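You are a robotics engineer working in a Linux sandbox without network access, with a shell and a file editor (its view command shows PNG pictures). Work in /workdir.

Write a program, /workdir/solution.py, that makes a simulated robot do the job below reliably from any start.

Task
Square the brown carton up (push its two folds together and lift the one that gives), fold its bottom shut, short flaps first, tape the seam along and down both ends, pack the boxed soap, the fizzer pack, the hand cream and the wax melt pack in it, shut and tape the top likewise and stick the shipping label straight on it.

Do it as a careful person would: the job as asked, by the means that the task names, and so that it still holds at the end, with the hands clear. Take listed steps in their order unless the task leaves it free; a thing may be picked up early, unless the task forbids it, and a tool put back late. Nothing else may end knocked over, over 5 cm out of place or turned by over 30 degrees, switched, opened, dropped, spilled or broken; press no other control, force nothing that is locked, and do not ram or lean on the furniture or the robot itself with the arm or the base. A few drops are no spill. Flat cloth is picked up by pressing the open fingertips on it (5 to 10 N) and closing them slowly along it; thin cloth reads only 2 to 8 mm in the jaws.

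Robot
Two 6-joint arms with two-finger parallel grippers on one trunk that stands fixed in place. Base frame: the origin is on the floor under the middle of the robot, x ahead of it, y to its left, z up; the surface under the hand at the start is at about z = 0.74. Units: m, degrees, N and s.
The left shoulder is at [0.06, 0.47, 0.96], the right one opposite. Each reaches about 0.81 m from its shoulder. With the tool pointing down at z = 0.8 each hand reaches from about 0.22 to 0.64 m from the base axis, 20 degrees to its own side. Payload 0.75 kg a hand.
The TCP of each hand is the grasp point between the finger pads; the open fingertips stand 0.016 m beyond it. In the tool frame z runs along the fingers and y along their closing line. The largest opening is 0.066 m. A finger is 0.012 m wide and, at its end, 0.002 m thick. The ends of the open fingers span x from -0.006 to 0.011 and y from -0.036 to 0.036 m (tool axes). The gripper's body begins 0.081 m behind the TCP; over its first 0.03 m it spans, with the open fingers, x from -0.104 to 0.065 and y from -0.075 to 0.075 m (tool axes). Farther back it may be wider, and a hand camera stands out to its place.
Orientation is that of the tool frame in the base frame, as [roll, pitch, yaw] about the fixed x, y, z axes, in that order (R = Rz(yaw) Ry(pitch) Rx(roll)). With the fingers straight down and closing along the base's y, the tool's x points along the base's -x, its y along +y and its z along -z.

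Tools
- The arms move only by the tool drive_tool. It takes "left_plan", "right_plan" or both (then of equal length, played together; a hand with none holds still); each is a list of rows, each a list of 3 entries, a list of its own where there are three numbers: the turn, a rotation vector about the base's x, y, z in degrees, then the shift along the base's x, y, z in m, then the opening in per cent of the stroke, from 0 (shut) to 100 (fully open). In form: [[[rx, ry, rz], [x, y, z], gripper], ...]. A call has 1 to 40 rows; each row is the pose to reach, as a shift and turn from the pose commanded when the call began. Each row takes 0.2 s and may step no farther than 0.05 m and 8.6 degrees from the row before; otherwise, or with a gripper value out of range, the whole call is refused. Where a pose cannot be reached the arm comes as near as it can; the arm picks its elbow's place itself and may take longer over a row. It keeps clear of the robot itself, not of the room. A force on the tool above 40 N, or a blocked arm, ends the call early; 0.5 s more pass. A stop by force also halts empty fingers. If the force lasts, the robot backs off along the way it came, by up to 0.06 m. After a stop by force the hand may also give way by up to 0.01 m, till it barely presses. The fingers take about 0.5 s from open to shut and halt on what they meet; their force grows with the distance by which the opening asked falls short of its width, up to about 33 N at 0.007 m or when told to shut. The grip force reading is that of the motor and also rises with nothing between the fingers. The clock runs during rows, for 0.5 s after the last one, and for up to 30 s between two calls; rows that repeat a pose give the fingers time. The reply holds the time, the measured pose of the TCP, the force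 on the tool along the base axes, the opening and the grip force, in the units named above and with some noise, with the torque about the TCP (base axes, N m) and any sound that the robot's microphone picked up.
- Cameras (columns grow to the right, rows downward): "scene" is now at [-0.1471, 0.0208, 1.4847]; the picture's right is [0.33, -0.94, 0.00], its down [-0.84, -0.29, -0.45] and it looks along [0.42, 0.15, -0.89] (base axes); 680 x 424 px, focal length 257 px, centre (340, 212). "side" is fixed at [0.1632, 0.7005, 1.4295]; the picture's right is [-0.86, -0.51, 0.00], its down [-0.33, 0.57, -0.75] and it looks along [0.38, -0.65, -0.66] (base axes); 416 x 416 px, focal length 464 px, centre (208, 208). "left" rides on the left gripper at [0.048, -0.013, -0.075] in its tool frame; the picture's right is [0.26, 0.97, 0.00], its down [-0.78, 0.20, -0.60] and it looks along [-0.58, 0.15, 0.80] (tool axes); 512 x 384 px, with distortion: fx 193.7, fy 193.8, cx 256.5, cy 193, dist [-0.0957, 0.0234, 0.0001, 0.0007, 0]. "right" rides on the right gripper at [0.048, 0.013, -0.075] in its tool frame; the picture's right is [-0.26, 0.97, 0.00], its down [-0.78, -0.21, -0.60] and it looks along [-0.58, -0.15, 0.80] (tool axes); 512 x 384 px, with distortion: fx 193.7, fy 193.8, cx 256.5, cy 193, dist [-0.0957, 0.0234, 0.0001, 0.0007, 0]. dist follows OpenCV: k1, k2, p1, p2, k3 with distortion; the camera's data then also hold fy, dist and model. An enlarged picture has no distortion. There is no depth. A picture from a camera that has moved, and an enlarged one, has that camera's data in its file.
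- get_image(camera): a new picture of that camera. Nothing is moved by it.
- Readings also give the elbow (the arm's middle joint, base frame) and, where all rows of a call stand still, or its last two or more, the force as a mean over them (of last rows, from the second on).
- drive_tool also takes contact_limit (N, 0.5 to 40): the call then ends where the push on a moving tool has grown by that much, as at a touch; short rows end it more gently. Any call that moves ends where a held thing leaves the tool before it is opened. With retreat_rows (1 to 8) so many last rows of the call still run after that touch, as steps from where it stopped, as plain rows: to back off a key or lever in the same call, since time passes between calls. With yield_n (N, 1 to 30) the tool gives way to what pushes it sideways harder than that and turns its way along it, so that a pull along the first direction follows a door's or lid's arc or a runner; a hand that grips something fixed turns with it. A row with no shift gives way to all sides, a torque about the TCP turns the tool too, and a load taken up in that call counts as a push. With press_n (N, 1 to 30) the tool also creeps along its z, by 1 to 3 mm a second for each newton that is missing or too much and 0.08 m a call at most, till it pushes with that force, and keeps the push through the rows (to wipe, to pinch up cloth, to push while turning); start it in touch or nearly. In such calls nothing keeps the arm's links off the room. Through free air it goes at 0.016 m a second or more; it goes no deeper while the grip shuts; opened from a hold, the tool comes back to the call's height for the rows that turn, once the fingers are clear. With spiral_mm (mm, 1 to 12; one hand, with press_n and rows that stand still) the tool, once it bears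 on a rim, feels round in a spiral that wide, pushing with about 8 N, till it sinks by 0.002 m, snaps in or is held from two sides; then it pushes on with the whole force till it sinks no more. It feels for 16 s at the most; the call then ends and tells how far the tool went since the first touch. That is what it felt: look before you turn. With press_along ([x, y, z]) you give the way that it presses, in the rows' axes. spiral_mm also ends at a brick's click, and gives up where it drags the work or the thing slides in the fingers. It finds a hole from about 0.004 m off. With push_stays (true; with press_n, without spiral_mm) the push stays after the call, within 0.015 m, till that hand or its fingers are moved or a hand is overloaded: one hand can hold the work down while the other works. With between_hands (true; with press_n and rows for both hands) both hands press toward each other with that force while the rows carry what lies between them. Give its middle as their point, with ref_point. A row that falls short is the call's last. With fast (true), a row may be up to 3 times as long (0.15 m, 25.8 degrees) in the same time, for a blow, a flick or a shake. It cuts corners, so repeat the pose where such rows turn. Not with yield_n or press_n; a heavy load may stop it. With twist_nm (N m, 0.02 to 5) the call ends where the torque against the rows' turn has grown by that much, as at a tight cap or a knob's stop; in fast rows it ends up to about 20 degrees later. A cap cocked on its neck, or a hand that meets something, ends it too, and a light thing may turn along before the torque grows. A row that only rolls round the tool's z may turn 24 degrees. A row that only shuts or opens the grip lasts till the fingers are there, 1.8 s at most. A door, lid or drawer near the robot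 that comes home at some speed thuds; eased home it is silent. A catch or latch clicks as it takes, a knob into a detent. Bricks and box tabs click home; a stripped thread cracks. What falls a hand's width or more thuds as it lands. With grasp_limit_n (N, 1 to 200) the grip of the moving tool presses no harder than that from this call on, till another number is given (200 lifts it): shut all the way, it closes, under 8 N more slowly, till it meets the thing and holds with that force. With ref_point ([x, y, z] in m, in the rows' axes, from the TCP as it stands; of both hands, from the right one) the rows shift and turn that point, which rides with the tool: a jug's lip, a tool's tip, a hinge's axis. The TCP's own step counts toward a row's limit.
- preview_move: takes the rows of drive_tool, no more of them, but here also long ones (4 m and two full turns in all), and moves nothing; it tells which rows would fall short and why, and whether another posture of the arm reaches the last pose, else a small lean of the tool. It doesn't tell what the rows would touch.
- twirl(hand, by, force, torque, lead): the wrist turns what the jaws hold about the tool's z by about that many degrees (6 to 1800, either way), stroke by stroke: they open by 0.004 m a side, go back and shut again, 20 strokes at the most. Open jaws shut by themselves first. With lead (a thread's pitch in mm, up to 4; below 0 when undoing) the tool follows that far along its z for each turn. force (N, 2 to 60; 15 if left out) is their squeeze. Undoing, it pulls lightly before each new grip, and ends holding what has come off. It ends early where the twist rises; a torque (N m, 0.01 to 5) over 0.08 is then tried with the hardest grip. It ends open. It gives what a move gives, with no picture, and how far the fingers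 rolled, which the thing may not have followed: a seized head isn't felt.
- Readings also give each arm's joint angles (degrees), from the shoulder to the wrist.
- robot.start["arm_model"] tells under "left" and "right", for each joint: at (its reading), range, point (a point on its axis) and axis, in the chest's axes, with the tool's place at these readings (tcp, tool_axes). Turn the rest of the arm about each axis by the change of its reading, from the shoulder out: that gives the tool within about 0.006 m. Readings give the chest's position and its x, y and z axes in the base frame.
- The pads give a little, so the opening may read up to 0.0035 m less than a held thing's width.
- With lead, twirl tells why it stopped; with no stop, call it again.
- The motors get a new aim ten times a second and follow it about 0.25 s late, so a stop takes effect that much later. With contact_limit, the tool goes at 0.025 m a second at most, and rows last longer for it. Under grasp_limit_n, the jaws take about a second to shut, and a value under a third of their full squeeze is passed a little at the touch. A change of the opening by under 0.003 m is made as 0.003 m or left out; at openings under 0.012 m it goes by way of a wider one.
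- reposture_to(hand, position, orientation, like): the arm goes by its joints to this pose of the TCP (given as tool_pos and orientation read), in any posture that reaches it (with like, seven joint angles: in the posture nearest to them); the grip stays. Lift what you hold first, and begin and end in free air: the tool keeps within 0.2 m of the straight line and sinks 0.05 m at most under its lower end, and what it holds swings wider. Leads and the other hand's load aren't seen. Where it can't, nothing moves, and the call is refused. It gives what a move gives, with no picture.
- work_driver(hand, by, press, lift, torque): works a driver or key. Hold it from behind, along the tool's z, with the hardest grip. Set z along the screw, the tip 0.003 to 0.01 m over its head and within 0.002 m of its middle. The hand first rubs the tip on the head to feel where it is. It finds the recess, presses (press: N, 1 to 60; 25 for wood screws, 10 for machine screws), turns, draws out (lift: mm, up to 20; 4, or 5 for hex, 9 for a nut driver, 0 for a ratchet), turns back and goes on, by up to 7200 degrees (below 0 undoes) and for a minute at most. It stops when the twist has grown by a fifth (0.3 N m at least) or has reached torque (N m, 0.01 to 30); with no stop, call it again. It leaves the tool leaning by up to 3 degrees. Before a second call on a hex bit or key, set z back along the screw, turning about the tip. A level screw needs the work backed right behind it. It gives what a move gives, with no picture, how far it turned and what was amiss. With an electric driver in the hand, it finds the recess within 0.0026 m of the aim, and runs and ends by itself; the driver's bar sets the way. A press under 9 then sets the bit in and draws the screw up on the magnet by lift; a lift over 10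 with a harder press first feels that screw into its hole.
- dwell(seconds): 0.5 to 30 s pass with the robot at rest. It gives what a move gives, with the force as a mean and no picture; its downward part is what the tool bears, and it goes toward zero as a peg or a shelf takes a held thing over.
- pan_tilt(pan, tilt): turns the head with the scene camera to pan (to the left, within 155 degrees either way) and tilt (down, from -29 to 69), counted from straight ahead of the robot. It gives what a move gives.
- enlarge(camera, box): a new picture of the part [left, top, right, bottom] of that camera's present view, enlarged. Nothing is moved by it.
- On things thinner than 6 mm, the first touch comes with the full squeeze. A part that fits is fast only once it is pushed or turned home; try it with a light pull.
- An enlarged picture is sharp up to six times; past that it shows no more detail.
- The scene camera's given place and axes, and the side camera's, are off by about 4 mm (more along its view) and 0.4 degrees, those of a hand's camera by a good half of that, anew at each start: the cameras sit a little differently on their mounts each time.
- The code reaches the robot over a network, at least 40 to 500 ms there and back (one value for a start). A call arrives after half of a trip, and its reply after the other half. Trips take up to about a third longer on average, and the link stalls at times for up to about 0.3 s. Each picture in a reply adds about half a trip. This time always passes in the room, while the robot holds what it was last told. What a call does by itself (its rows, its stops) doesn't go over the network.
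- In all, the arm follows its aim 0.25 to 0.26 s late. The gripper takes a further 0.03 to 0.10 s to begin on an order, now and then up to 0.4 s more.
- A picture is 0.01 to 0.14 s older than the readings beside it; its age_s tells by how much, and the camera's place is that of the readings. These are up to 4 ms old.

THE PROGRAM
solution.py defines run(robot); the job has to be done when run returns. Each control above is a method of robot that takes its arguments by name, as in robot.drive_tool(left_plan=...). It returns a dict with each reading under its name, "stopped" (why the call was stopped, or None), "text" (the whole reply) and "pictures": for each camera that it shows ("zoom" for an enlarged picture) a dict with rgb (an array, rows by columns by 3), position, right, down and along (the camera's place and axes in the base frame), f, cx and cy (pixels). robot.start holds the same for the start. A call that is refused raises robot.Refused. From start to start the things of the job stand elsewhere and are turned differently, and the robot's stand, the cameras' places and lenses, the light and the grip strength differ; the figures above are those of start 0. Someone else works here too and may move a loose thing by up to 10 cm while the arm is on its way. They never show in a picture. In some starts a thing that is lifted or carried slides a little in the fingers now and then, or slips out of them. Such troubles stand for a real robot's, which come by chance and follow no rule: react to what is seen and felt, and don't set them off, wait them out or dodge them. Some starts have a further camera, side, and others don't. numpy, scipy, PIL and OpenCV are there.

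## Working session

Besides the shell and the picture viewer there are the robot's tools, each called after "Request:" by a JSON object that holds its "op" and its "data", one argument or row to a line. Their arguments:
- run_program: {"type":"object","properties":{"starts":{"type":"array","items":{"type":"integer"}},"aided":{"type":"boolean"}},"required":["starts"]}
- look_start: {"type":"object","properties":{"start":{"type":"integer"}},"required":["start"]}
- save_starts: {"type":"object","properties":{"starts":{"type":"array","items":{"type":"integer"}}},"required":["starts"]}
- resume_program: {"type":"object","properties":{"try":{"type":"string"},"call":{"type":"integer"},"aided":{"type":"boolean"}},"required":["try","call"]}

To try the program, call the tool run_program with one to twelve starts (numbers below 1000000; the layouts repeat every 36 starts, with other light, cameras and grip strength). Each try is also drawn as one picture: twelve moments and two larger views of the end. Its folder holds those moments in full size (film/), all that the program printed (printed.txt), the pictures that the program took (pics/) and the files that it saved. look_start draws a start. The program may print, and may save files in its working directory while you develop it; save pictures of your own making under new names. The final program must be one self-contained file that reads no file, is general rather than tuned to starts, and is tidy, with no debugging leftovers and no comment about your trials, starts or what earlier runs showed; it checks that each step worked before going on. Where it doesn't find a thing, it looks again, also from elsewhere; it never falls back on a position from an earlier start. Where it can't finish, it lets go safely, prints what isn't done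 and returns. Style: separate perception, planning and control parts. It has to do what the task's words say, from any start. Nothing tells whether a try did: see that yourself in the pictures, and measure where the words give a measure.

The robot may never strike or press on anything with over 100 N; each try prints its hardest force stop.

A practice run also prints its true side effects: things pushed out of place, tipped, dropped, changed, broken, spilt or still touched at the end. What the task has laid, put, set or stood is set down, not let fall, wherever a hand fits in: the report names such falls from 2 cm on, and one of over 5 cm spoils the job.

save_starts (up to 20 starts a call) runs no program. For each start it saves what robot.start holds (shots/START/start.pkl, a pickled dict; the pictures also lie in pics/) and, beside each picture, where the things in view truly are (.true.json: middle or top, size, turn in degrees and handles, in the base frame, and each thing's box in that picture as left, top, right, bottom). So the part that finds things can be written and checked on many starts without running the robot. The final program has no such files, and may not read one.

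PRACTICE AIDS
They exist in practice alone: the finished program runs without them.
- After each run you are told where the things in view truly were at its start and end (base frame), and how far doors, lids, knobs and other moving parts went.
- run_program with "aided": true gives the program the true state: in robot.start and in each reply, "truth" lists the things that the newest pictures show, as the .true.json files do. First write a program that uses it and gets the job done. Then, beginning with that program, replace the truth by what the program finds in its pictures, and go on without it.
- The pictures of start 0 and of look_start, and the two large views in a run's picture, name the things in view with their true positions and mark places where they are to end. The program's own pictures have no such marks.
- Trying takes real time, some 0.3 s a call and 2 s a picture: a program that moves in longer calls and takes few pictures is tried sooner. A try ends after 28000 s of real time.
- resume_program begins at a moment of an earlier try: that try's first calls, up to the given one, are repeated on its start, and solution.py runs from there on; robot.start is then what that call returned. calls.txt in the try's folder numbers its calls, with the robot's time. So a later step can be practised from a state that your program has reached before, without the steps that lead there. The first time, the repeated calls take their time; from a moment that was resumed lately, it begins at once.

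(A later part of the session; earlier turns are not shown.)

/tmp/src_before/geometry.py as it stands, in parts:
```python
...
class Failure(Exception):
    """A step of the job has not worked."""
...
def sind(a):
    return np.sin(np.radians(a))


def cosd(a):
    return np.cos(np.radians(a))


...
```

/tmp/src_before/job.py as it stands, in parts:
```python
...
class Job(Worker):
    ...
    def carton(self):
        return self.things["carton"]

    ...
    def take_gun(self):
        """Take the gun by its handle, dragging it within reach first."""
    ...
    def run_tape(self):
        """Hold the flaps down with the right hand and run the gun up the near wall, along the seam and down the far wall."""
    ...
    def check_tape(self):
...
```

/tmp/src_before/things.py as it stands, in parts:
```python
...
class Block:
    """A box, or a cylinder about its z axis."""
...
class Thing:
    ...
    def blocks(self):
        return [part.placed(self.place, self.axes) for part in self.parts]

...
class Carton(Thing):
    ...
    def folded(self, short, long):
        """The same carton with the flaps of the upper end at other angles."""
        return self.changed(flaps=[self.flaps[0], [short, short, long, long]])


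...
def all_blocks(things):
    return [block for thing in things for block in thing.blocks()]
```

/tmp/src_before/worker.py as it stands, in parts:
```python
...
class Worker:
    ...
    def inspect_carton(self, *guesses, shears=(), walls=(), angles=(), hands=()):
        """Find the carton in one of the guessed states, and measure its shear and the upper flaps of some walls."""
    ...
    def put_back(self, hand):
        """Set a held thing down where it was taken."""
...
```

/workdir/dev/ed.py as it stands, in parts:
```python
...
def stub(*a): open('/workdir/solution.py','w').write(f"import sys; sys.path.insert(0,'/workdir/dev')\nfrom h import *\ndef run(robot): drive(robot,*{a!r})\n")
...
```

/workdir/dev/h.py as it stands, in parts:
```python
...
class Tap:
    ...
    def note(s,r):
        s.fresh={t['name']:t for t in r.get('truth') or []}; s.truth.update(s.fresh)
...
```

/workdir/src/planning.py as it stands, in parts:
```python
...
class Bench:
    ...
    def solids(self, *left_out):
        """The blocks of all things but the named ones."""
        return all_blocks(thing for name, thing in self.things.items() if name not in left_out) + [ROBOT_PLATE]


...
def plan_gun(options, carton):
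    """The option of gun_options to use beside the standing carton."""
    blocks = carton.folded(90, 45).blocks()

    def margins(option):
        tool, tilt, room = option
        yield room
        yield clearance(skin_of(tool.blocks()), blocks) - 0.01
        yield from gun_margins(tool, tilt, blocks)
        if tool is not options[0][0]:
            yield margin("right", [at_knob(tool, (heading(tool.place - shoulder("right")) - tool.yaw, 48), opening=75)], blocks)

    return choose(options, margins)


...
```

```bash
cd /workdir && cat src/things.py; cat dev/t3.py
```

```text
from geometry import *

# ======================================================================
# The things of the job
# ======================================================================

TABLE = 0.74
LENGTH, WIDTH, HEIGHT, FLAP, CARD = 0.22, 0.15, 0.101, 0.075, 0.0035  # the carton, inside its creases
SHORT_HINGE, LONG_HINGE = 0.047, 0.051  # from the middle of the walls
BOARD = 0.008
PACKS = {"boxed soap": (0.078, 0.050, 0.030), "fizzer pack": (0.078, 0.042, 0.038),
         "hand cream": (0.085, 0.036, 0.032), "wax melt pack": (0.070, 0.052, 0.026)}
LABEL_SIZE = (0.114, 0.076, 0.0004)
FEEDER_TOP = TABLE + 0.075
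ROLLER, ROLLER_RADIUS = np.array([0.104, -0.0613, 0.0]), 0.0125  # from the roll's middle; x runs to the gun's nose
HANDLE_END, HANDLE_Y, HUB_TOP, KNOB_WIDTH = -0.19, -0.0265, 0.0245, 0.028
GUN_HEIGHT = TABLE + 0.029


class Block:
    """A box, or a cylinder about its z axis."""

    def __init__(self, centre, size, axes=np.eye(3), colour=None, is_round=False):
        self.centre, self.half, self.axes = np.asarray(centre, float), np.asarray(size, float) / 2, axes
        self.colour, self.is_round = colour, is_round

    def placed(self, origin, axes=np.eye(3)):
        return Block(origin + axes @ self.centre, 2 * self.half, axes @ self.axes, self.colour, self.is_round)

    def grown(self, by):
        return Block(self.centre, 2 * (self.half + by), self.axes, self.colour, self.is_round)

    def distance(self, points):
        """How far points are from the block; negative inside it."""
        d = np.abs((points - self.centre) @ self.axes)
        if self.is_round:
            d = np.stack([np.hypot(d[..., 0], d[..., 1]), d[..., 2]], -1) - self.half[1:]
        else:
            d = d - self.half
        return np.linalg.norm(np.maximum(d, 0), axis=-1) + np.minimum(d.max(-1), 0)

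    def hides(self, points, eye):
        """Whether the block stands between the eye and each point."""
        start, way = (points - self.centre) @ self.axes, (eye - points) @ self.axes + 1e-9
        half = np.maximum(self.half - 0.0003, 1e-5)
        a, b = (-half - start) / way, (half - start) / way
        near, far = np.minimum(a, b), np.maximum(a, b)
        if self.is_round:
            speed = (way[:, :2] ** 2).sum(1)
            closest = -(start * way)[:, :2].sum(1) / speed
            inside = (half[0] ** 2 - (start[:, :2] ** 2).sum(1)) / speed + closest ** 2
            chord = np.sign(inside) * np.sqrt(np.abs(inside))
            near[:, :2], far[:, :2] = (closest - chord)[:, None], (closest + chord)[:, None]
        return np.maximum(near.max(1), 0) < np.minimum(far.min(1), 1)

    def edges(self, spacing):
        """Points along the edges, and the edges' directions."""
        points, directions = [], []
        if self.is_round:
            angles = np.arange(0, 2 * np.pi, spacing / self.half[0])
            ring = np.column_stack([np.cos(angles), np.sin(angles), 0 * angles])
            points, directions = [(ring + Z) * self.half, (ring - Z) * self.half], [np.cross(Z, ring)] * 2
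        for k in range(0 if self.is_round else 3):
            count = int(2 * self.half[k] / spacing)
            for a, b in ((1, 1), (1, -1), (-1, 1), (-1, -1)):
                line = np.column_stack([(np.arange(count) * 2 + 1.0) / max(count, 1) - 1, [a] * count, [b] * count])
                points.append(np.roll(line, k, 1) * self.half)
                directions.append(np.tile(np.eye(3)[k], (count, 1)))
        return self.centre + np.vstack(points) @ self.axes.T, np.vstack(directions) @ self.axes.T

    def skin(self, spacing):
        """Points spread over the surface."""
        grid = np.stack(np.meshgrid(*[np.linspace(-1, 1, int(2 * h / spacing) + 2) for h in self.half]), -1).reshape(-1, 3)
        grid = grid[np.abs(grid).max(1) == 1]
        if self.is_round:
            grid[:, :2] *= (np.abs(grid[:, :2]).max(1) / np.maximum(np.hypot(grid[:, 0], grid[:, 1]), 1e-9))[:, None]
        return self.centre + (grid * self.half) @ self.axes.T


def span(x, y, z, **traits):
    """The box between two values of each coordinate."""
    low, high = np.array([x, y, z]).T
    return Block((low + high) / 2, high - low, **traits)


def cylinder(centre, radius, low, high, **traits):
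    return Block([centre[0], centre[1], (low + high) / 2], [2 * radius, 2 * radius, high - low], is_round=True, **traits)


class Thing:
    """Blocks in their own frame, and where that frame is."""

    def __init__(self, parts, place, axes):
        self.parts, self.place, self.axes = parts, np.asarray(place, float), axes

    def blocks(self):
        return [part.placed(self.place, self.axes) for part in self.parts]

    def at(self, point):
        return self.place + self.axes @ point

    def moved(self, place, axes=None):
        other = copy.copy(self)
        other.place, other.axes = np.asarray(place, float), self.axes if axes is None else axes
        return other

    def shifted(self, shift, angle, axis=Z):
        return self.moved(self.place + shift, turn(axis, angle) @ self.axes)

    @property
    def yaw(self):
        return heading(self.axes[:, 0])


class Carton(Thing):
    """A tube of four walls about the z axis, x along the long ones, with four flaps at each end.

    shear is the angle between the walls; flaps[end][wall] is how far a flap is folded in, where end 1 is
    at +z and the walls are at +x, -x (short) and +y, -y (long).
    """

    def __init__(self, place, axes, shear=90.0, flaps=np.zeros((2, 4))):
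        self.shear, self.flaps = shear, np.array(flaps, float)
        slant = np.array([-cosd(shear), sind(shear), 0])
        sides = [(X * LENGTH / 2, slant, WIDTH), (-X * LENGTH / 2, -slant, WIDTH),
                 (slant * WIDTH / 2, -X, LENGTH), (-slant * WIDTH / 2, X, LENGTH)]
        parts = []
        for k, (middle, along, length) in enumerate(sides):
            out = np.cross(along, Z)
            middle = middle + out * CARD / 2
            parts.append(Block(middle, (length, CARD, HEIGHT), np.column_stack([along, -out, Z])))
            for end, way in enumerate((-Z, Z)):
                flap = cosd(self.flaps[end, k]) * way - sind(self.flaps[end, k]) * out
                hinge = middle + way * (SHORT_HINGE if k < 2 else LONG_HINGE)
                parts.append(Block(hinge + flap * FLAP / 2, (length - 0.006, CARD, FLAP),
                                   np.column_stack([along, np.cross(flap, along), flap])))
        super().__init__(parts, place, axes)

    def changed(self, shear=None, flaps=None):
        """The same carton with other angles, still resting on the table if it lies."""
        shear = self.shear if shear is None else shear
        lift = (sind(shear) - sind(self.shear)) * WIDTH / 2 * self.axes[2, 1]
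        return Carton(self.place + lift * Z, self.axes, shear, self.flaps if flaps is None else flaps)

    def folded(self, short, long):
        """The same carton with the flaps of the upper end at other angles."""
        return self.changed(flaps=[self.flaps[0], [short, short, long, long]])


def lying_carton(spot, yaw, shear, flaps=np.zeros((2, 4))):
    """The carton on a long wall; with yaw 90 its end 1 points away from the robot."""
    along = rot_z(yaw) @ X
    height = TABLE + CARD + WIDTH / 2 * sind(shear)
    return Carton([spot[0], spot[1], height], np.column_stack([along, Z, np.cross(along, Z)]), shear, flaps)


def standing_carton(spot, yaw, lower_flaps, upper_flaps=(0, 0, 0, 0)):
    """The carton on one end, whose flaps are all shut (90) or all straight (0)."""
    height = TABLE + LONG_HINGE + (CARD / 2 if lower_flaps else FLAP)
    return Carton([spot[0], spot[1], height], rot_z(yaw), 90.0, [[lower_flaps] * 4, upper_flaps])


HANDLE = [span((HANDLE_END, -0.06), (HANDLE_Y - 0.01, HANDLE_Y + 0.01), (-0.014, 0.014), colour="red")]
ROLL = [cylinder((0, 0), 0.054, -0.024, 0.024, colour="tape"), cylinder((0, 0), 0.0375, -0.023, HUB_TOP, colour="red")]
NOSE = [Block((0.075, -0.03, 0), (0.075, 0.001, 0.048), rot_z(-64), "tape"), cylinder(ROLLER, ROLLER_RADIUS, -0.025, 0.025)]


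def gun(place, axes):
    return Thing(HANDLE + ROLL + NOSE, place, axes)


def pack(name, place, axes):
    return Thing([Block(np.zeros(3), PACKS[name], colour=name)], place, axes)


def label(place, axes):
    return Thing([Block(np.zeros(3), LABEL_SIZE, colour="white")], place, axes)


def drooping_label(place, axes):
    """The label held by its near third, from which the other two hang down."""
    size = np.array(LABEL_SIZE) / [3, 1, 1]
    parts, crease = [], -LABEL_SIZE[0] / 2 * X
    for bend in (0, 12, 24):
        along = size[0] * rot_y(bend) @ X
        parts.append(Block(crease + along / 2, size, rot_y(bend), "white"))
        crease = crease + along
    return Thing(parts, place, axes)


def label_outline(bends):
    """Points round a label, in its own axes, that bends down by each of the angles in turn after its near end."""
    steps = [LABEL_SIZE[0] / (len(bends) + 1) * rot_y(slope) @ X for slope in np.cumsum([0, *bends])]
    spine, half = np.cumsum([-LABEL_SIZE[0] / 2 * X, *steps], 0), LABEL_SIZE[1] / 2 * Y
    corners = np.vstack([spine + half, spine[::-1] - half, spine[:1] + half])
    return np.vstack([np.linspace(a, b, round(norm(b - a) / 0.004), endpoint=False) for a, b in zip(corners, corners[1:])])


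def feeder(shipping_label):
    """The feeder under a label that has not been taken yet."""
    return Thing([span((-0.033, 0.085), (-0.06, 0.06), (-0.075, -0.001))], shipping_label.place, shipping_label.axes)


def board(packs):
    """The board under packs that have not been taken yet."""
    middle = np.mean([one.place for one in packs], 0)
    yaw = np.degrees(np.angle(sum(np.exp(2j * np.radians(one.yaw)) for one in packs))) / 2
    return Thing([Block(np.zeros(3), (0.2, 0.15, BOARD))], [middle[0], middle[1], TABLE + BOARD / 2], rot_z(yaw))


def hand_parts(width):
    """The gripper in its tool frame: the body, then the fingers."""
    body = [span((-0.024, 0.017), (-0.077, 0.077), (-0.1, -0.077)), span((0, 0.065), (-0.022, 0.022), (-0.1, -0.07)),
            span((-0.105, 0), (-0.028, 0.028), (-0.14, -0.095)), cylinder((0, 0), 0.035, -0.235, -0.1)]
    fingers = [span(x, sorted([side * width / 2, side * (width / 2 + thick)]), z) for side in (1, -1)
               for x, thick, z in (((-0.008, 0.013), 0.005, (-0.005, 0.016)), ((-0.016, 0.019), 0.013, (-0.035, -0.005)),
                                   ((-0.022, 0.024), 0.02, (-0.055, -0.035)), ((-0.027, 0.028), 0.027, (-0.077, -0.055)))]
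    return body, fingers


def limb(start, end, radius):
    return Block((start + end) / 2, (2 * radius, 2 * radius, norm(end - start) + radius),
                 frame_zx(end - start, np.cross(end - start, Z)), is_round=True)


def arm_blocks(hand, q, width):
    p, R, joints, _ = arm_chain(hand, q)
    return ([part.placed(p, R) for parts in hand_parts(width) for part in parts]
            + [limb(joints[2], joints[3], 0.035), limb(joints[1], joints[2], 0.04)])


ROBOT_PLATE = span((-0.2, 0.178), (-0.56, 0.56), (0.775, 0.835))


def all_blocks(things):
    return [block for thing in things for block in thing.blocks()]
import sys,time; sys.path.insert(0,'/workdir/dev')
from ov3 import *
from planning import *
L=pickle.load(open('/workdir/dev/lay23.pkl','rb'))
f=lambda t:f'({t.place[0]:.3f},{t.place[1]:.3f},{t.yaw:.0f})'
for k in [int(a) for a in sys.argv[1:]] or range(23):
    o=dict(L[k]); clutter=o.pop('clutter'); b=Bench(o,o.pop('edge'),lambda *y:.42); t0=time.time(); s=f'{k:2} '
    flat,m=plan_opening(b); s+=f'open {f(flat)} {m*1000:.0f} '; o['carton']=tube_from(flat)
    W,m=plan_standing(b,False); s+=f'| W {f(W)} {m*1000:.0f} '; o['carton']=W
    g,m=plan_gun(gun_options(b),W)
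    if g: s+=f"| gun {f(o['gun'])}>{f(g[0])} t{g[1]} {m*1000:.0f} k{plan_stance(o['gun'],g[0],b.solids('gun'))[1]*1000:.0f} "; o['gun']=g[0]
    o['carton']=W.folded(90,90)
    l,m=plan_lying(b); s+=f'| L {f(l)} {m*1000:.0f} '; o['carton']=l
    W,m=plan_standing(b,True); s+=f'| W2 {f(W)} {m*1000:.0f} '; g,m=plan_gun(gun_options(b),W); s+=f'{f(g[0])} {m*1000:.0f}' if g else ''
    print(s,f'{time.time()-t0:.0f}s',flush=True)
```

```bash
cd /workdir && sed -n 268,286p src/job.py && dev/p <<'E'
sub('things','''    def at(self, point):
        return self.place + self.axes @ point
''','''    def solids(self):
        """The blocks that a hand has to keep out of."""
        return self.blocks()

    def at(self, point):
        return self.place + self.axes @ point
''')
sub('things','''    def changed(self, shear=None, flaps=None):
''','''    def solids(self):
        inside = LENGTH - WIDTH * abs(cosd(self.shear)), WIDTH * sind(self.shear), HEIGHT
        return self.blocks() + [Block(self.place, inside, self.axes)]

    def changed(self, shear=None, flaps=None):
''')
sub('planning','''        return all_blocks(thing for name, thing in self.things.items() if name not in left_out) + [ROBOT_PLATE]''',
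'''        return [block for name, thing in self.things.items() if name not in left_out for block in thing.solids()] + [ROBOT_PLATE]''')
sub('planning','''    blocks = carton.folded(90, 45).blocks()
''','''    blocks = carton.folded(90, 45).solids()
''')
E
(python dev/t3.py 0 1 2 3 4 5 6 7 8 9 10 11 > /tmp/t3a.txt 2>&1 &  python dev/t3.py 12 13 14 15 16 17 18 19 20 21 22 > /tmp/t3b.txt 2>&1; wait); cat /tmp/t3a.txt /tmp/t3b.txt | cut -c1-220
```

```text
        self.wait(3)
        self.move_both([spreading(carton, angle) for angle in range(95, 29, -10)] + [spreading(carton, 30, 0, 0.02, 0.12)], step=0.008)
        self.things["carton"] = carton.folded(0, -58)
        self.park("right")
        if self.inspect_carton(self.carton, walls=LONG_WALLS, angles=np.arange(-100, 40, 3)).flaps[1, 2:].max() > -35:
            raise Failure("the long flaps are still in the way")

    # ---- taping

    def tape_seam(self):
        self.park("right")
        if self.attempt:
            self.inspect_carton(self.carton.folded(90, 48), self.carton.folded(90, 90))
        if not self.held["left"]:
            self.take_gun()
        self.run_tape()
        self.put_back("left")
        self.check_tape()

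 0 open (0.330,0.050,97) 6 | W (0.335,0.060,45) 9 | gun (0.692,-0.052,-93)>(0.605,0.005,-81) t30 9 k-11 | L (0.350,0.090,100) 15 | W2 (0.335,0.060,45) 13 (0.605,0.005,-81) 13 20s
 1 open (0.330,0.088,90) -2 | W (0.335,0.060,45) 10 | gun (0.668,-0.079,-103)>(0.605,-0.020,-79) t45 10 k8 | L (0.350,0.105,100) 14 | W2 (0.335,0.045,45) 15 (0.605,-0.020,-79) 15 19s
 2 open (0.330,0.088,90) 13 | W (0.335,0.000,45) 13 | gun (0.618,-0.047,-77)>(0.630,-0.045,-65) t45 13 k14 | L (0.380,0.105,100) 13 | W2 (0.335,0.075,45) 13 (0.630,-0.045,-65) 13 17s
 3 open (0.330,-0.017,90) 12 | W (0.335,0.000,45) 10 | gun (0.599,-0.217,-90)>(0.605,-0.020,-66) t45 10 k14 | L (0.350,0.060,100) 16 | W2 (0.335,0.015,45) 9 (0.605,0.005,-66) 9 37s
 4 open (0.330,0.043,97) 13 | W (0.335,0.000,45) 10 | gun (0.597,-0.152,-93)>(0.605,-0.020,-69) t30 10 k15 | L (0.365,0.090,100) 15 | W2 (0.335,0.060,45) 9 (0.630,-0.045,-57) 9 29s
 5 open (0.330,-0.017,83) 7 | W (0.335,0.015,45) 10 | gun (0.580,-0.208,-96)>(0.605,-0.020,-72) t30 10 k14 | L (0.350,0.045,100) 15 | W2 (0.335,0.060,45) 13 (0.630,-0.045,-60) 13 25s
 6 open (0.330,0.080,90) 10 | W (0.335,0.000,45) 12 | gun (0.644,-0.107,-90)>(0.630,-0.045,-66) t45 12 k12 | L (0.335,0.090,100) 8 | W2 (0.335,0.075,45) 12 (0.630,-0.045,-66) 12 32s
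 7 open (0.330,0.140,97) 10 | W (0.335,0.060,45) 9 | gun (0.554,-0.082,-90)>(0.580,0.005,-90) t45 9 k14 | L (0.335,0.165,100) 10 | W2 (0.335,0.060,45) 15 (0.580,0.005,-90) 15 15s
 8 open (0.342,0.080,83) 2 | W (0.357,0.045,45) 10 | gun (0.644,-0.062,-90)>(0.580,0.030,-78) t45 10 k9 | L (0.342,0.015,70) -1 | W2 (0.357,0.060,45) 8 (0.580,0.030,-78) 8 19s
 9 open (0.336,0.103,83) 13 | W (0.351,0.045,45) 9 | gun (0.707,-0.038,-85)>(0.605,0.005,-85) t45 9 k-65 | L (0.336,0.075,70) 15 | W2 (0.351,0.060,45) 12 (0.605,0.005,-85) 12 15s
10 open (0.342,-0.017,90) 13 | W (0.357,0.000,45) 9 | gun (0.669,-0.177,-90)>(0.605,0.005,-66) t45 9 k4 | L (0.342,0.000,70) 15 | W2 (0.357,0.000,45) 11 (0.605,0.005,-66) 12 29s
11 open (0.330,0.050,90) 13 | W (0.335,0.060,45) 10 | gun (0.638,-0.197,-102)>(0.580,0.030,-78) t30 10 k9 | L (0.380,0.045,100) 12 | W2 (0.335,0.045,45) 18 (0.580,0.030,-78) 18 19s
12 open (0.330,0.020,90) 12 | W (0.335,0.060,45) 11 | gun (0.678,-0.163,-75)>(0.630,-0.045,-63) t40 11 k14 | L (0.365,0.075,100) 13 | W2 (0.335,0.075,45) 14 (0.630,-0.045,-63) 14 19s
13 open (0.345,0.103,83) 13 | W (0.335,0.060,45) 12 | gun (0.602,-0.022,-93)>(0.605,-0.020,-81) t45 12 k15 | L (0.335,0.075,70) 15 | W2 (0.335,0.060,45) 12 (0.605,-0.020,-81) 12 8s
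14 open (0.330,-0.017,90) 12 | W (0.335,-0.015,45) 9 | gun (0.601,-0.221,-87)>(0.605,-0.020,-63) t30 9 k14 | L (0.350,0.045,100) 15 | W2 (0.335,0.060,45) 7 (0.630,-0.020,-63) 7 37s
15 open (0.330,-0.017,90) 12 | W (0.335,0.000,45) 7 | gun (0.599,-0.202,-90)>(0.605,-0.020,-66) t40 7 k14 | L (0.350,0.045,100) 15 | W2 (0.335,0.000,45) 8 (0.605,-0.020,-66) 9 41s
16 open (0.330,-0.017,90) 12 | W (0.335,0.000,45) 12 | gun (0.594,-0.212,-90)>(0.630,-0.045,-66) t45 12 k12 | L (0.350,0.060,100) 16 | W2 (0.335,0.075,45) 12 (0.630,-0.045,-66) 12 31s
17 open (0.330,0.065,90) 22 | W (0.335,0.030,45) 9 | gun (0.627,-0.107,-93)>(0.630,-0.045,-69) t45 9 k15 | L (0.335,0.015,80) 15 | W2 (0.335,0.060,45) 9 (0.630,-0.045,-57) 9 27s
18 open (0.330,0.035,90) 13 | W (0.335,0.000,45) 7 | gun (0.597,-0.160,-90)>(0.605,-0.020,-66) t40 7 k15 | L (0.350,0.045,100) 13 | W2 (0.335,0.060,45) 7 (0.630,-0.020,-54) 7 33s
19 open (0.330,-0.025,97) 7 | W (0.335,0.060,45) 9 | gun (0.566,-0.123,-102)>(0.580,0.005,-90) t45 9 k14 | L (0.410,-0.060,100) 10 | W2 (0.335,0.045,45) 13 (0.580,0.005,-90) 13 27s
20 open (0.345,0.005,97) 13 | W (0.335,0.060,45) 7 | gun (0.625,-0.177,-72)>(0.630,-0.020,-60) t30 7 k5 | L (0.395,0.015,100) 13 | W2 (0.335,0.075,45) 12 (0.630,-0.020,-60) 12 21s
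21 open (0.330,0.125,90) 13 | W (0.335,0.060,45) 10 | gun (0.609,-0.048,-105)>(0.605,-0.020,-81) t45 10 k15 | L (0.380,0.135,100) 14 | W2 (0.335,0.060,45) 12 (0.605,-0.020,-81) 12 12s
22 open (0.330,-0.032,97) 5 | W (0.335,0.015,45) 10 | gun (0.555,-0.205,-87)>(0.605,-0.020,-75) t30 10 k15 | L (0.380,-0.060,100) 8 | W2 (0.335,0.015,45) 11 (0.605,-0.020,-75) 11 33s
```

```bash
cd /workdir && dev/p <<'E'
sub('job','''        if self.attempt:
            self.inspect_carton(self.carton.folded(90, 48), self.carton.folded(90, 90))
        if not self.held["left"]:
            self.take_gun()
        self.run_tape()
        self.put_back("left")
        self.check_tape()
''','''        if self.attempt:
            self.inspect_carton(self.carton.folded(90, 48), self.carton.folded(90, 90))
            if self.carton.flaps[1, 2] > 85 and not self.held["left"] and self.is_taped():
                return
        if not self.held["left"]:
            self.take_gun()
        self.run_tape()
        self.put_back("left")
        if not self.is_taped():
            raise Failure("the tape does not cover the seam and both ends")
''')
sub('job','''    def check_tape(self):
''','''    def is_taped(self):
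''')
sub('job','''        if (cover < 0.6).any():
            raise Failure("the tape does not cover the seam and both ends")

    def return_gun''','''        return not (cover < 0.6).any()

    def return_gun''')
note("Thing.solids(): the carton is solid for planning (thin walls gave margin -2 for deep hits); is_taped on retry")
stub(None,0,99)
E
cat solution.py
```

```text
import sys; sys.path.insert(0,'/workdir/dev')
from h import *
def run(robot): drive(robot,*(None, 0, 99))
```

Request:
{"op": "run_program", "data": {
  "starts": [4,9,10,12],
  "aided": true
}}

```text
start 4: the program ran to its end; ended at 1570 s after 511 calls; force stops 0; side effects: none; picture: runs/100_start4/film.png
truly, at the start (base frame, m): brown carton middle [0.329, 0.101, 0.742], turned -79.0 degrees; boxed soap middle [0.576, 0.211, 0.763], turned 70.0 degrees; brown carton inside top [0.286, 0.092, 0.818], turned -79.0 degrees; fizzer pack middle [0.612, 0.308, 0.767], turned 70.0 degrees; hand cream middle [0.5, 0.241, 0.764], turned 70.0 degrees; wax melt pack middle [0.538, 0.339, 0.761], turned 70.0 degrees; shipping label middle [0.338, -0.268, 0.815], turned -95.0 degrees; pink rosette middle [0.438, 0.474, 0.786], turned -90.0 degrees; brown carton back bottom flap middle [0.272, -0.063, 0.751], turned to 0.0 degrees (shut 90.0, open 0.0); brown carton back wall middle [0.359, -0.046, 0.751], turned to 178.0 degrees (shut 90.0, open 0.0); brown carton right bottom flap middle [0.283, -0.097, 0.744], turned to -0.0 degrees (shut 90.0, open 0.0); brown carton right wall middle [0.366, -0.08, 0.744], turned to 2.0 degrees (shut 90.0, open 0.0); hat box price card middle [0.512, 0.47, 0.783], turned -90.0 degrees; brown carton front bottom flap middle [0.242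, 0.084, 0.742], turned to 0.0 degrees (shut 90.0, open 0.0); greeting card pick middle [0.578, 0.472, 0.805], turned -90.0 degrees; brown carton left bottom flap middle [0.239, 0.119, 0.748], turned to 0.0 degrees (shut 90.0, open 0.0)
truly, at the end (base frame, m): brown carton middle [0.39, -0.001, 0.792], turned -135.0 degrees; boxed soap middle [0.327, 0.001, 0.762], turned -136.0 degrees; brown carton inside top [0.335, 0.053, 0.748], turned -135.0 degrees; fizzer pack middle [0.297, 0.076, 0.765], turned -136.0 degrees; hand cream middle [0.402, 0.058, 0.763], turned 47.0 degrees; wax melt pack middle [0.357, 0.122, 0.76], turned 47.0 degrees; shipping label middle [0.359, 0.026, 0.845], turned -44.0 degrees; pink rosette middle [0.438, 0.474, 0.786], turned -90.0 degrees; greeting card pick middle [0.578, 0.472, 0.805], turned -90.0 degrees; hat box price card middle [0.512, 0.47, 0.783], turned -90.0 degrees; green foam riser middle [0.518, 0.577, 0.777], turned -90.0 degrees; pink soap rose middle [0.651, 0.602, 0.789], turned -90.0 degrees; trimmings board middle [0.548, 0.535, 0.759], turned -90.0 degrees; pink hat box middle [0.536, 0.78, 0.781], turned -90.0 degrees; pink soap rose middle [0.651, 0.535, 0.789], turned -90.0 degrees; red soap rose middle [0.649, 0.467, 0.789], turned -90.0 degrees
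truly, parts that move: brown carton back bottom flap turns from 90 (shut) to 0 (open) degrees: 0 at the start, -6.7 to 90.3 on the way, 90 at the end; brown carton back wall turns from 90 (shut) to 0 (open) degrees: 178 at the start, 45 to 178 on the way, 88.5 at the end; brown carton right bottom flap turns from 90 (shut) to 0 (open) degrees: -0 at the start, -0 to 144.1 on the way, 89.7 at the end; brown carton right wall turns from 90 (shut) to 0 (open) degrees: 2 at the start, 2 to 135 on the way, 91.5 at the end; brown carton front bottom flap turns from 90 (shut) to 0 (open) degrees: 0 at the start, 0 to 90.3 on the way, 90 at the end; brown carton left bottom flap turns from 90 (shut) to 0 (open) degrees: 0 at the start, 0 to 146.5 on the way, 89.7 at the end; brown carton left top flap turns from 90 (shut) to 0 (open) degrees: 0 at the start, -0.6 to 141.5 on the way, 90 at the end; brown carton front top flap turns from 90 (shut) to 0 (open) degrees: 0 at the start, -107.1 to 90.3 on the way, 90.3 at the end
done 511

start 9: the program ran to its end; ended at 774 s after 278 calls; force stops 0; side effects: none; picture: runs/100_start9/film.png
truly, at the start (base frame, m): brown carton middle [0.416, 0.23, 0.742], turned -79.0 degrees; boxed soap middle [0.674, 0.38, 0.763], turned -98.0 degrees; brown carton inside top [0.372, 0.222, 0.818], turned -79.0 degrees; fizzer pack middle [0.66, 0.277, 0.767], turned -98.0 degrees; hand cream middle [0.755, 0.367, 0.764], turned -98.0 degrees; wax melt pack middle [0.739, 0.263, 0.761], turned -98.0 degrees; shipping label middle [0.42, -0.164, 0.815], turned -83.0 degrees; brown carton back bottom flap middle [0.356, 0.067, 0.751], turned to 0.0 degrees (shut 90.0, open 0.0); brown carton back wall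 middle [0.444, 0.083, 0.751], turned to 178.0 degrees (shut 90.0, open 0.0); brown carton front bottom flap middle [0.328, 0.214, 0.742], turned to 0.0 degrees (shut 90.0, open 0.0); brown carton left bottom flap middle [0.326, 0.249, 0.748], turned to 0.0 degrees (shut 90.0, open 0.0); label feeder middle [0.446, -0.161, 0.777], turned -83.0 degrees; brown carton back top flap middle [0.531, 0.1, 0.751], turned to 0.0 degrees (shut 90.0, open 0.0); brown carton left wall middle [0.409, 0.265, 0.748], turned to 2.0 degrees (shut 90.0, open 0.0); brown carton left top flap middle [0.492, 0.281, 0.748], turned to 0.0 degrees (shut 90.0, open 0.0); brown carton front top flap middle [0.503, 0.247, 0.742], turned to 0.0 degrees (shut 90.0, open 0.0)
truly, at the end (base frame, m): brown carton middle [0.324, 0.093, 0.866], turned -137.0 degrees; boxed soap middle [0.674, 0.38, 0.763], turned -98.0 degrees; brown carton inside top [0.377, 0.037, 0.911], turned -137.0 degrees; fizzer pack middle [0.66, 0.277, 0.767], turned -98.0 degrees; hand cream middle [0.755, 0.367, 0.764], turned -98.0 degrees; wax melt pack middle [0.739, 0.263, 0.761], turned -98.0 degrees; shipping label middle [0.42, -0.164, 0.815], turned -83.0 degrees; pink rosette middle [0.588, 0.574, 0.786], turned -90.0 degrees; hat box price card middle [0.662, 0.57, 0.783], turned -90.0 degrees
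truly, parts that move: brown carton back bottom flap turns from 90 (shut) to 0 (open) degrees: 0 at the start, -7.9 to 90.3 on the way, 53.1 at the end; brown carton back wall turns from 90 (shut) to 0 (open) degrees: 178 at the start, 45 to 178 on the way, 91.5 at the end; brown carton front bottom flap turns from 90 (shut) to 0 (open) degrees: 0 at the start, 0 to 90.3 on the way, 53.1 at the end; brown carton left bottom flap turns from 90 (shut) to 0 (open) degrees: 0 at the start, 0 to 145.6 on the way, 88.3 at the end; brown carton back top flap turns from 90 (shut) to 0 (open) degrees: 0 at the start, 0 to 2.3 on the way, 1.4 at the end; brown carton left wall turns from 90 (shut) to 0 (open) degrees: 2 at the start, 2 to 135 on the way, 88.5 at the end; brown carton left top flap turns from 90 (shut) to 0 (open) degrees: 0 at the start, 0 to 0 on the way, 0 at the end; brown carton front top flap turns from 90 (shut) to 0 (open) degrees: 0 at the start, -0.6 to 1.3 on the way, 0.5 at the end
Trying to tape the bottom: the tape gun's knob is not between the fingers.
Trying to tape the bottom: the tape gun's knob is not between the fingers.
Trying to tape the bottom: the tape gun's knob is not between the fingers.
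Trying to tape the bottom: the tape gun's knob is not between the fingers.
Trying to tape the bottom: the tape gun's knob is not between the fingers.
Trying to tape the bottom: the tape gun's knob is not between the fingers.
Trying to tape the bottom: the tape gun's knob is not between the fingers.
Trying to tape the bottom: the tape gun's knob is not between the fingers.
FAILED 4 tape the bottom call 278

start 10: the program ran to its end; ended at 1605 s after 518 calls; force stops 0; side effects: none; picture: runs/100_start10/film.png
truly, at the start (base frame, m): brown carton middle [0.399, 0.033, 0.742], turned -85.0 degrees; boxed soap middle [0.571, 0.188, 0.763], turned 7.0 degrees; brown carton inside top [0.355, 0.029, 0.818], turned -85.0 degrees; fizzer pack middle [0.674, 0.2, 0.767], turned 7.0 degrees; hand cream middle [0.563, 0.27, 0.764], turned 7.0 degrees; wax melt pack middle [0.668, 0.28, 0.761], turned 7.0 degrees; shipping label middle [0.395, -0.325, 0.815], turned -77.0 degrees; brown carton back bottom flap middle [0.325, -0.125, 0.751], turned to 0.0 degrees (shut 90.0, open 0.0); brown carton back wall middle [0.414, -0.116, 0.751], turned to 178.0 degrees (shut 90.0, open 0.0); brown carton right bottom flap middle [0.332, -0.159, 0.744], turned to -0.0 degrees (shut 90.0, open 0.0); brown carton front bottom flap middle [0.311, 0.025, 0.742], turned to 0.0 degrees (shut 90.0, open 0.0); brown carton back top flap middle [0.502, -0.108, 0.751], turned to 0.0 degrees (shut 90.0, open 0.0); brown carton left bottom flap middle [0.311, 0.06, 0.748], turned to 0.0 degrees (shut 90.0, open 0.0); brown carton left wall middle [0.396, 0.068, 0.748], turned to 2.0 degrees (shut 90.0, open 0.0); label feeder middle [0.42, -0.319, 0.777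], turned -77.0 degrees; brown carton left top flap middle [0.481, 0.076, 0.748], turned to 0.0 degrees (shut 90.0, open 0.0)
truly, at the end (base frame, m): brown carton middle [0.423, -0.011, 0.792], turned -127.0 degrees; boxed soap middle [0.354, -0.018, 0.762], turned 55.0 degrees; brown carton inside top [0.362, 0.036, 0.748], turned -127.0 degrees; fizzer pack middle [0.322, 0.047, 0.765], turned -126.0 degrees; hand cream middle [0.428, 0.048, 0.763], turned 57.0 degrees; wax melt pack middle [0.375, 0.106, 0.76], turned 53.0 degrees; shipping label middle [0.391, 0.013, 0.845], turned -37.0 degrees; pink rosette middle [0.587, 0.424, 0.786], turned -90.0 degrees; label feeder middle [0.42, -0.319, 0.777], turned -77.0 degrees
truly, parts that move: brown carton back bottom flap turns from 90 (shut) to 0 (open) degrees: 0 at the start, -7.2 to 90.3 on the way, 90 at the end; brown carton back wall turns from 90 (shut) to 0 (open) degrees: 178 at the start, 45 to 178 on the way, 89.1 at the end; brown carton right bottom flap turns from 90 (shut) to 0 (open) degrees: -0 at the start, -0 to 142.6 on the way, 89.7 at the end; brown carton front bottom flap turns from 90 (shut) to 0 (open) degrees: 0 at the start, -0.1 to 90.3 on the way, 90 at the end; brown carton back top flap turns from 90 (shut) to 0 (open) degrees: 0 at the start, -110.8 to 90.3 on the way, 90.2 at the end; brown carton left bottom flap turns from 90 (shut) to 0 (open) degrees: 0 at the start, 0 to 142.9 on the way, 89.7 at the end; brown carton left wall turns from 90 (shut) to 0 (open) degrees: 2 at the start, 2 to 135 on the way, 90.9 at the end; brown carton left top flap turns from 90 (shut) to 0 (open) degrees: 0 at the start, 0 to 140.9 on the way, 90 at the end
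done 518

start 12: the program ran to its end; ended at 655 s after 233 calls; force stops 1, the hardest at 40 N; side effects: none; picture: runs/100_start12/film.png
truly, at the start (base frame, m): boxed soap middle [0.495, 0.26, 0.763], turned -2.0 degrees; brown carton inside top [0.411, 0.099, 0.818], turned -112.0 degrees; fizzer pack middle [0.598, 0.257, 0.767], turned -2.0 degrees; hand cream middle [0.499, 0.342, 0.764], turned -2.0 degrees; wax melt pack middle [0.604, 0.337, 0.761], turned -2.0 degrees; shipping label middle [0.344, -0.288, 0.815], turned -92.0 degrees; brown carton back bottom flap middle [0.315, -0.024, 0.751], turned to 0.0 degrees (shut 90.0, open 0.0); brown carton right bottom flap middle [0.306, -0.058, 0.744], turned to -0.0 degrees (shut 90.0, open 0.0); brown carton back wall middle [0.398, -0.057, 0.751], turned to 178.0 degrees (shut 90.0, open 0.0); brown carton right wall middle [0.385, -0.09, 0.744], turned to 2.0 degrees (shut 90.0, open 0.0); brown carton front bottom flap middle [0.37, 0.115, 0.742], turned to 0.0 degrees (shut 90.0, open 0.0); brown carton left bottom flap middle [0.387, 0.147, 0.748], turned to 0.0 degrees (shut 90.0, open 0.0); brown carton back top flap middle [0.48, -0.089, 0.751], turned to 0.0 degrees (shut 90.0, open 0.0); brown carton right top flap middle [0.464, -0.121, 0.744], turned to -0.0 degrees (shut 90.0, open 0.0); brown carton left wall middle [0.466, 0.115, 0.748], turned to 2.0 degrees (shut 90.0, open 0.0); brown carton front top flap middle [0.535, 0.05, 0.742], turned to 0.0 degrees (shut 90.0, open 0.0)
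truly, at the end (base frame, m): brown carton middle [0.301, 0.069, 0.866], turned -72.0 degrees; boxed soap middle [0.499, 0.278, 0.763], turned -11.0 degrees; brown carton inside top [0.374, 0.093, 0.911], turned -72.0 degrees; fizzer pack middle [0.601, 0.261, 0.767], turned -6.0 degrees; hand cream middle [0.507, 0.353, 0.764], turned -6.0 degrees; wax melt pack middle [0.612, 0.341, 0.761], turned -6.0 degrees; shipping label middle [0.344, -0.288, 0.815], turned -92.0 degrees; pink rosette middle [0.538, 0.474, 0.786], turned -90.0 degrees; hat box price card middle [0.612, 0.47, 0.783], turned -90.0 degrees; green foam riser middle [0.618, 0.577, 0.777], turned -90.0 degrees; greeting card pick middle [0.678, 0.472, 0.805], turned -90.0 degrees
truly, parts that move: brown carton back bottom flap turns from 90 (shut) to 0 (open) degrees: 0 at the start, -4 to 0 on the way, -0.6 at the end; brown carton right bottom flap turns from 90 (shut) to 0 (open) degrees: -0 at the start, -0 to 1.5 on the way, 1.4 at the end; brown carton back wall turns from 90 (shut) to 0 (open) degrees: 178 at the start, 62.9 to 178 on the way, 129.9 at the end; brown carton right wall turns from 90 (shut) to 0 (open) degrees: 2 at the start, 2 to 117.1 on the way, 50.1 at the end; brown carton front bottom flap turns from 90 (shut) to 0 (open) degrees: 0 at the start, -0.6 to 0.9 on the way, -0.6 at the end; brown carton left bottom flap turns from 90 (shut) to 0 (open) degrees: 0 at the start, 0 to 1.4 on the way, 1.4 at the end; brown carton back top flap turns from 90 (shut) to 0 (open) degrees: 0 at the start, 0 to 0.2 on the way, 0.2 at the end; brown carton right top flap turns from 90 (shut) to 0 (open) degrees: -0 at the start, -0.9 to -0 on the way, -0.9 at the end
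Trying to square the carton up: a move ended early: stopped in row 9 (left hand): the force on the tool passed its limit at 40 N (the readings are from after the stop); the commanded pose is now the measured one.
Trying to fold the bottom shut: the carton is not to be seen.
Trying to fold the bottom shut: the carton is not to be seen.
Trying to fold the bottom shut: the carton is not to be seen.
Trying to fold the bottom shut: the carton is not to be seen.
FAILED 3 fold the bottom shut call 233
```

```bash
cd /workdir; dev/l 100_start9 140 215 | cut -c1-200; W=200 dev/t 100_start9 145 200 | cut -d'|' -f1 | cut -c1-200
```

```text
[142] track gun 1 (0.714,-0.038,0.769 y-84.0) | true 
[142] plan take the tape gun 9 
[142] plan push the tape gun -2 
[146] track gun 0 (0.714,-0.038,0.769 y-84.0) | true [ 0.707 -0.038 0.769] y-85.0 t0
[149] track gun 19 (0.721,-0.081,0.769 y-80.9) | true [ 0.713 -0.081 0.769] y-82.0 t0
[149] plan push the tape gun 1 
[152] track gun 0 (0.721,-0.081,0.769 y-80.9) | true [ 0.713 -0.081 0.769] y-82.0 t0
[155] track gun 21 (0.728,-0.122,0.769 y-76.3) | true [ 0.72 -0.122 0.769] y-77.0 t0
[155] plan push the tape gun -7 
[158] track gun 0 (0.728,-0.122,0.769 y-76.3) | true [ 0.72 -0.122 0.769] y-77.0 t0
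[161] track gun 19 (0.738,-0.158,0.769 y-70.6) | true [ 0.73 -0.158 0.769] y-72.0 t0
[162] plan drag the tape gun -7 
[165] track gun 1 (0.738,-0.158,0.769 y-70.4) | true [ 0.73 -0.158 0.769] y-72.0 t0
[167] TROUBLE Traceback (most recent call last):
[174] seek carton (0.380,0.034,0.866 y43.8) sh90 fl[90, 90, 48, 48] | true [0.324, 0.093, 0.866] y-137.0 t90
[176] track gun 9 (0.733,-0.162,0.769 y-71.3) | true 
[176] plan take the tape gun -3 
[176] plan drag the tape gun -5 
[180] track gun 1 (0.732,-0.162,0.769 y-71.2) | true [ 0.725 -0.161 0.769] y-72.0 t0
[182] TROUBLE Traceback (most recent call last):
[189] seek carton (0.379,0.033,0.866 y43.8) sh90 fl[90, 90, 48, 48] | true [0.324, 0.093, 0.866] y-137.0 t90
[191] track gun 9 (0.729,-0.168,0.769 y-71.7) | true 
[191] plan take the tape gun -2 
[191] plan drag the tape gun 6 
[195] track gun 0 (0.729,-0.168,0.769 y-71.7) | true [ 0.72 -0.169 0.769] y-73.0 t0
[197] TROUBLE Traceback (most recent call last):
[204] seek carton (0.380,0.034,0.866 y43.8) sh90 fl[90, 90, 48, 48] | true [0.324, 0.093, 0.866] y-137.0 t90
[206] track gun 16 (0.728,-0.179,0.769 y-74.6) | true 
[207] track gun 0 (0.728,-0.179,0.769 y-74.6) | true 
[207] plan take the tape gun 1 
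[207] plan drag the tape gun 7 
[211] track gun 0 (0.728,-0.179,0.769 y-74.5) | true [ 0.72 -0.179 0.769] y-76.0 t0
[213] TROUBLE Traceback (most recent call last):
[145] L p[656.4,168.8,832.9] lag[1.2,0.3,-1.7] push[0,0,0] F[-4,0,2] w0 
[147] L p[657.6,116.9,784.2] lag[5.1,7.9,-3.0] push[0,-3,0] F[-5,4,2] w0 
[148] L p[660.3,137.8,826.4] lag[1.1,-1.3,4.8] push[0,0,0] F[6,-3,-4] w0 
[150] L p[651.8,125.2,825.9] lag[1.9,-0.8,5.3] push[0,0,0] F[6,-1,-3] w0 
[151] L p[654.1,123.5,832.0] lag[-0.4,0.9,-0.8] push[0,0,0] F[6,-4,-4] w0 
[153] L p[658.6,72.0,791.4] lag[2.7,8.3,-10.2] push[0,-3,0] F[-8,5,2] w0 
[154] L p[659.0,94.0,828.9] lag[0.2,-1.9,2.3] push[0,0,0] F[7,-2,-3] w0 
[156] L p[643.6,77.9,827.0] lag[2.3,0.5,4.2] push[0,0,0] F[8,-5,-3] w0 
[157] L p[646.7,79.5,831.8] lag[-0.7,-1.0,-0.6] push[0,0,0] F[8,-4,-4] w0 
[159] L p[656.1,28.2,795.0] lag[0.7,6.8,-13.8] push[1,-3,0] F[-8,6,2] w0 
[160] L p[653.8,48.1,831.1] lag[0.1,-1.4,0.1] push[0,0,0] F[7,-4,-3] w0 
[162] L p[340.9,600.7,1094.6] lag[3.6,1.9,-0.1] push[0,0,0] F[3,1,1] w0 
[163] R p[736.3,-157.1,839.3] lag[1.4,-1.6,-1.6] push[0,0,0] F[-10,-3,2] w50 
[166] R p[737.7,-157.1,812.6] lag[-0.0,-1.1,-4.9] push[0,0,-4] F[-9,-3,6] w50 
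[167] R p[737.5,-153.3,813.8] lag[0.2,-4.8,-6.1] push[0,0,-3] F[1,1,4] w0 
[168] L p[339.4,600.8,1094.2] lag[0.4,-0.1,0.1] push[0,0,0] F[2,2,2] w13 
[169] R p[737.4,-153.5,813.8] lag[0.2,0.2,-0.1] push[0,0,0] F[2,1,-1] w13 
[170] L p[330.7,596.7,1142.3] lag[1.1,0.4,1.3] push[0,0,0] F[-2,-2,-3] w13 
[171] R p[703.9,-179.6,919.2] lag[2.8,0.6,4.1] push[0,0,0] F[0,0,-3] w13 
[172] L p[343.5,602.5,1092.4] lag[1.0,0.2,2.0] push[0,0,0] F[0,1,2] w13 
[173] R p[341.6,-602.8,1096.8] lag[2.9,0.2,-2.3] push[0,0,0] F[3,-2,1] w13 
[177] R p[732.3,-160.5,841.6] lag[-0.1,-1.7,-3.9] push[0,0,0] F[-6,-2,1] w49 
[178] R p[733.2,-163.7,837.5] lag[-1.0,1.5,0.2] push[0,0,0] F[1,0,2] w49 
[181] R p[733.6,-163.2,812.4] lag[-1.9,1.3,-4.7] push[0,0,-4] F[0,-1,8] w49 
[182] R p[732.4,-159.2,814.0] lag[-0.7,-2.8,-6.3] push[0,0,-3] F[-3,-1,7] w0 
[183] L p[343.1,601.5,1089.3] lag[0.4,0.1,0.2] push[0,0,0] F[1,1,0] w13 
[184] R p[733.6,-159.4,815.1] lag[-1.2,0.3,-1.1] push[0,0,0] F[5,1,0] w13 
[185] L p[335.4,597.8,1136.1] lag[0.6,0.2,2.7] push[0,0,0] F[-3,-1,-3] w13 
[186] R p[701.7,-187.3,918.2] lag[1.3,0.6,5.3] push[0,0,0] F[0,0,-2] w13 
[187] L p[344.2,601.8,1094.3] lag[0.3,0.9,0.1] push[0,0,0] F[1,1,2] w13 
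[188] R p[344.4,-602.3,1095.4] lag[0.0,-0.3,-0.9] push[0,0,0] F[4,-2,2] w13 
[192] R p[726.4,-167.3,840.3] lag[1.7,-1.0,-2.6] push[0,0,0] F[-8,-3,2] w49 
[193] R p[730.3,-169.3,838.4] lag[-2.2,1.0,-0.7] push[0,0,0] F[-4,-2,1] w49 
[196] R p[732.7,-168.3,812.1] lag[-4.6,-0.1,-4.4] push[0,0,-4] F[-5,-1,9] w49 
[197] R p[731.3,-163.4,813.2] lag[-3.2,-4.9,-5.5] push[0,0,-3] F[-2,-1,7] w0 
[198] L p[342.6,601.5,1091.4] lag[0.7,0.5,0.2] push[0,0,0] F[0,0,-1] w13 
[199] R p[729.8,-160.4,813.5] lag[1.4,-3.0,-0.3] push[0,0,0] F[3,1,-1] w13 
[200] L p[335.9,597.6,1138.8] lag[0.1,0.9,2.1] push[0,0,0] F[-3,-2,-2] w13 
```

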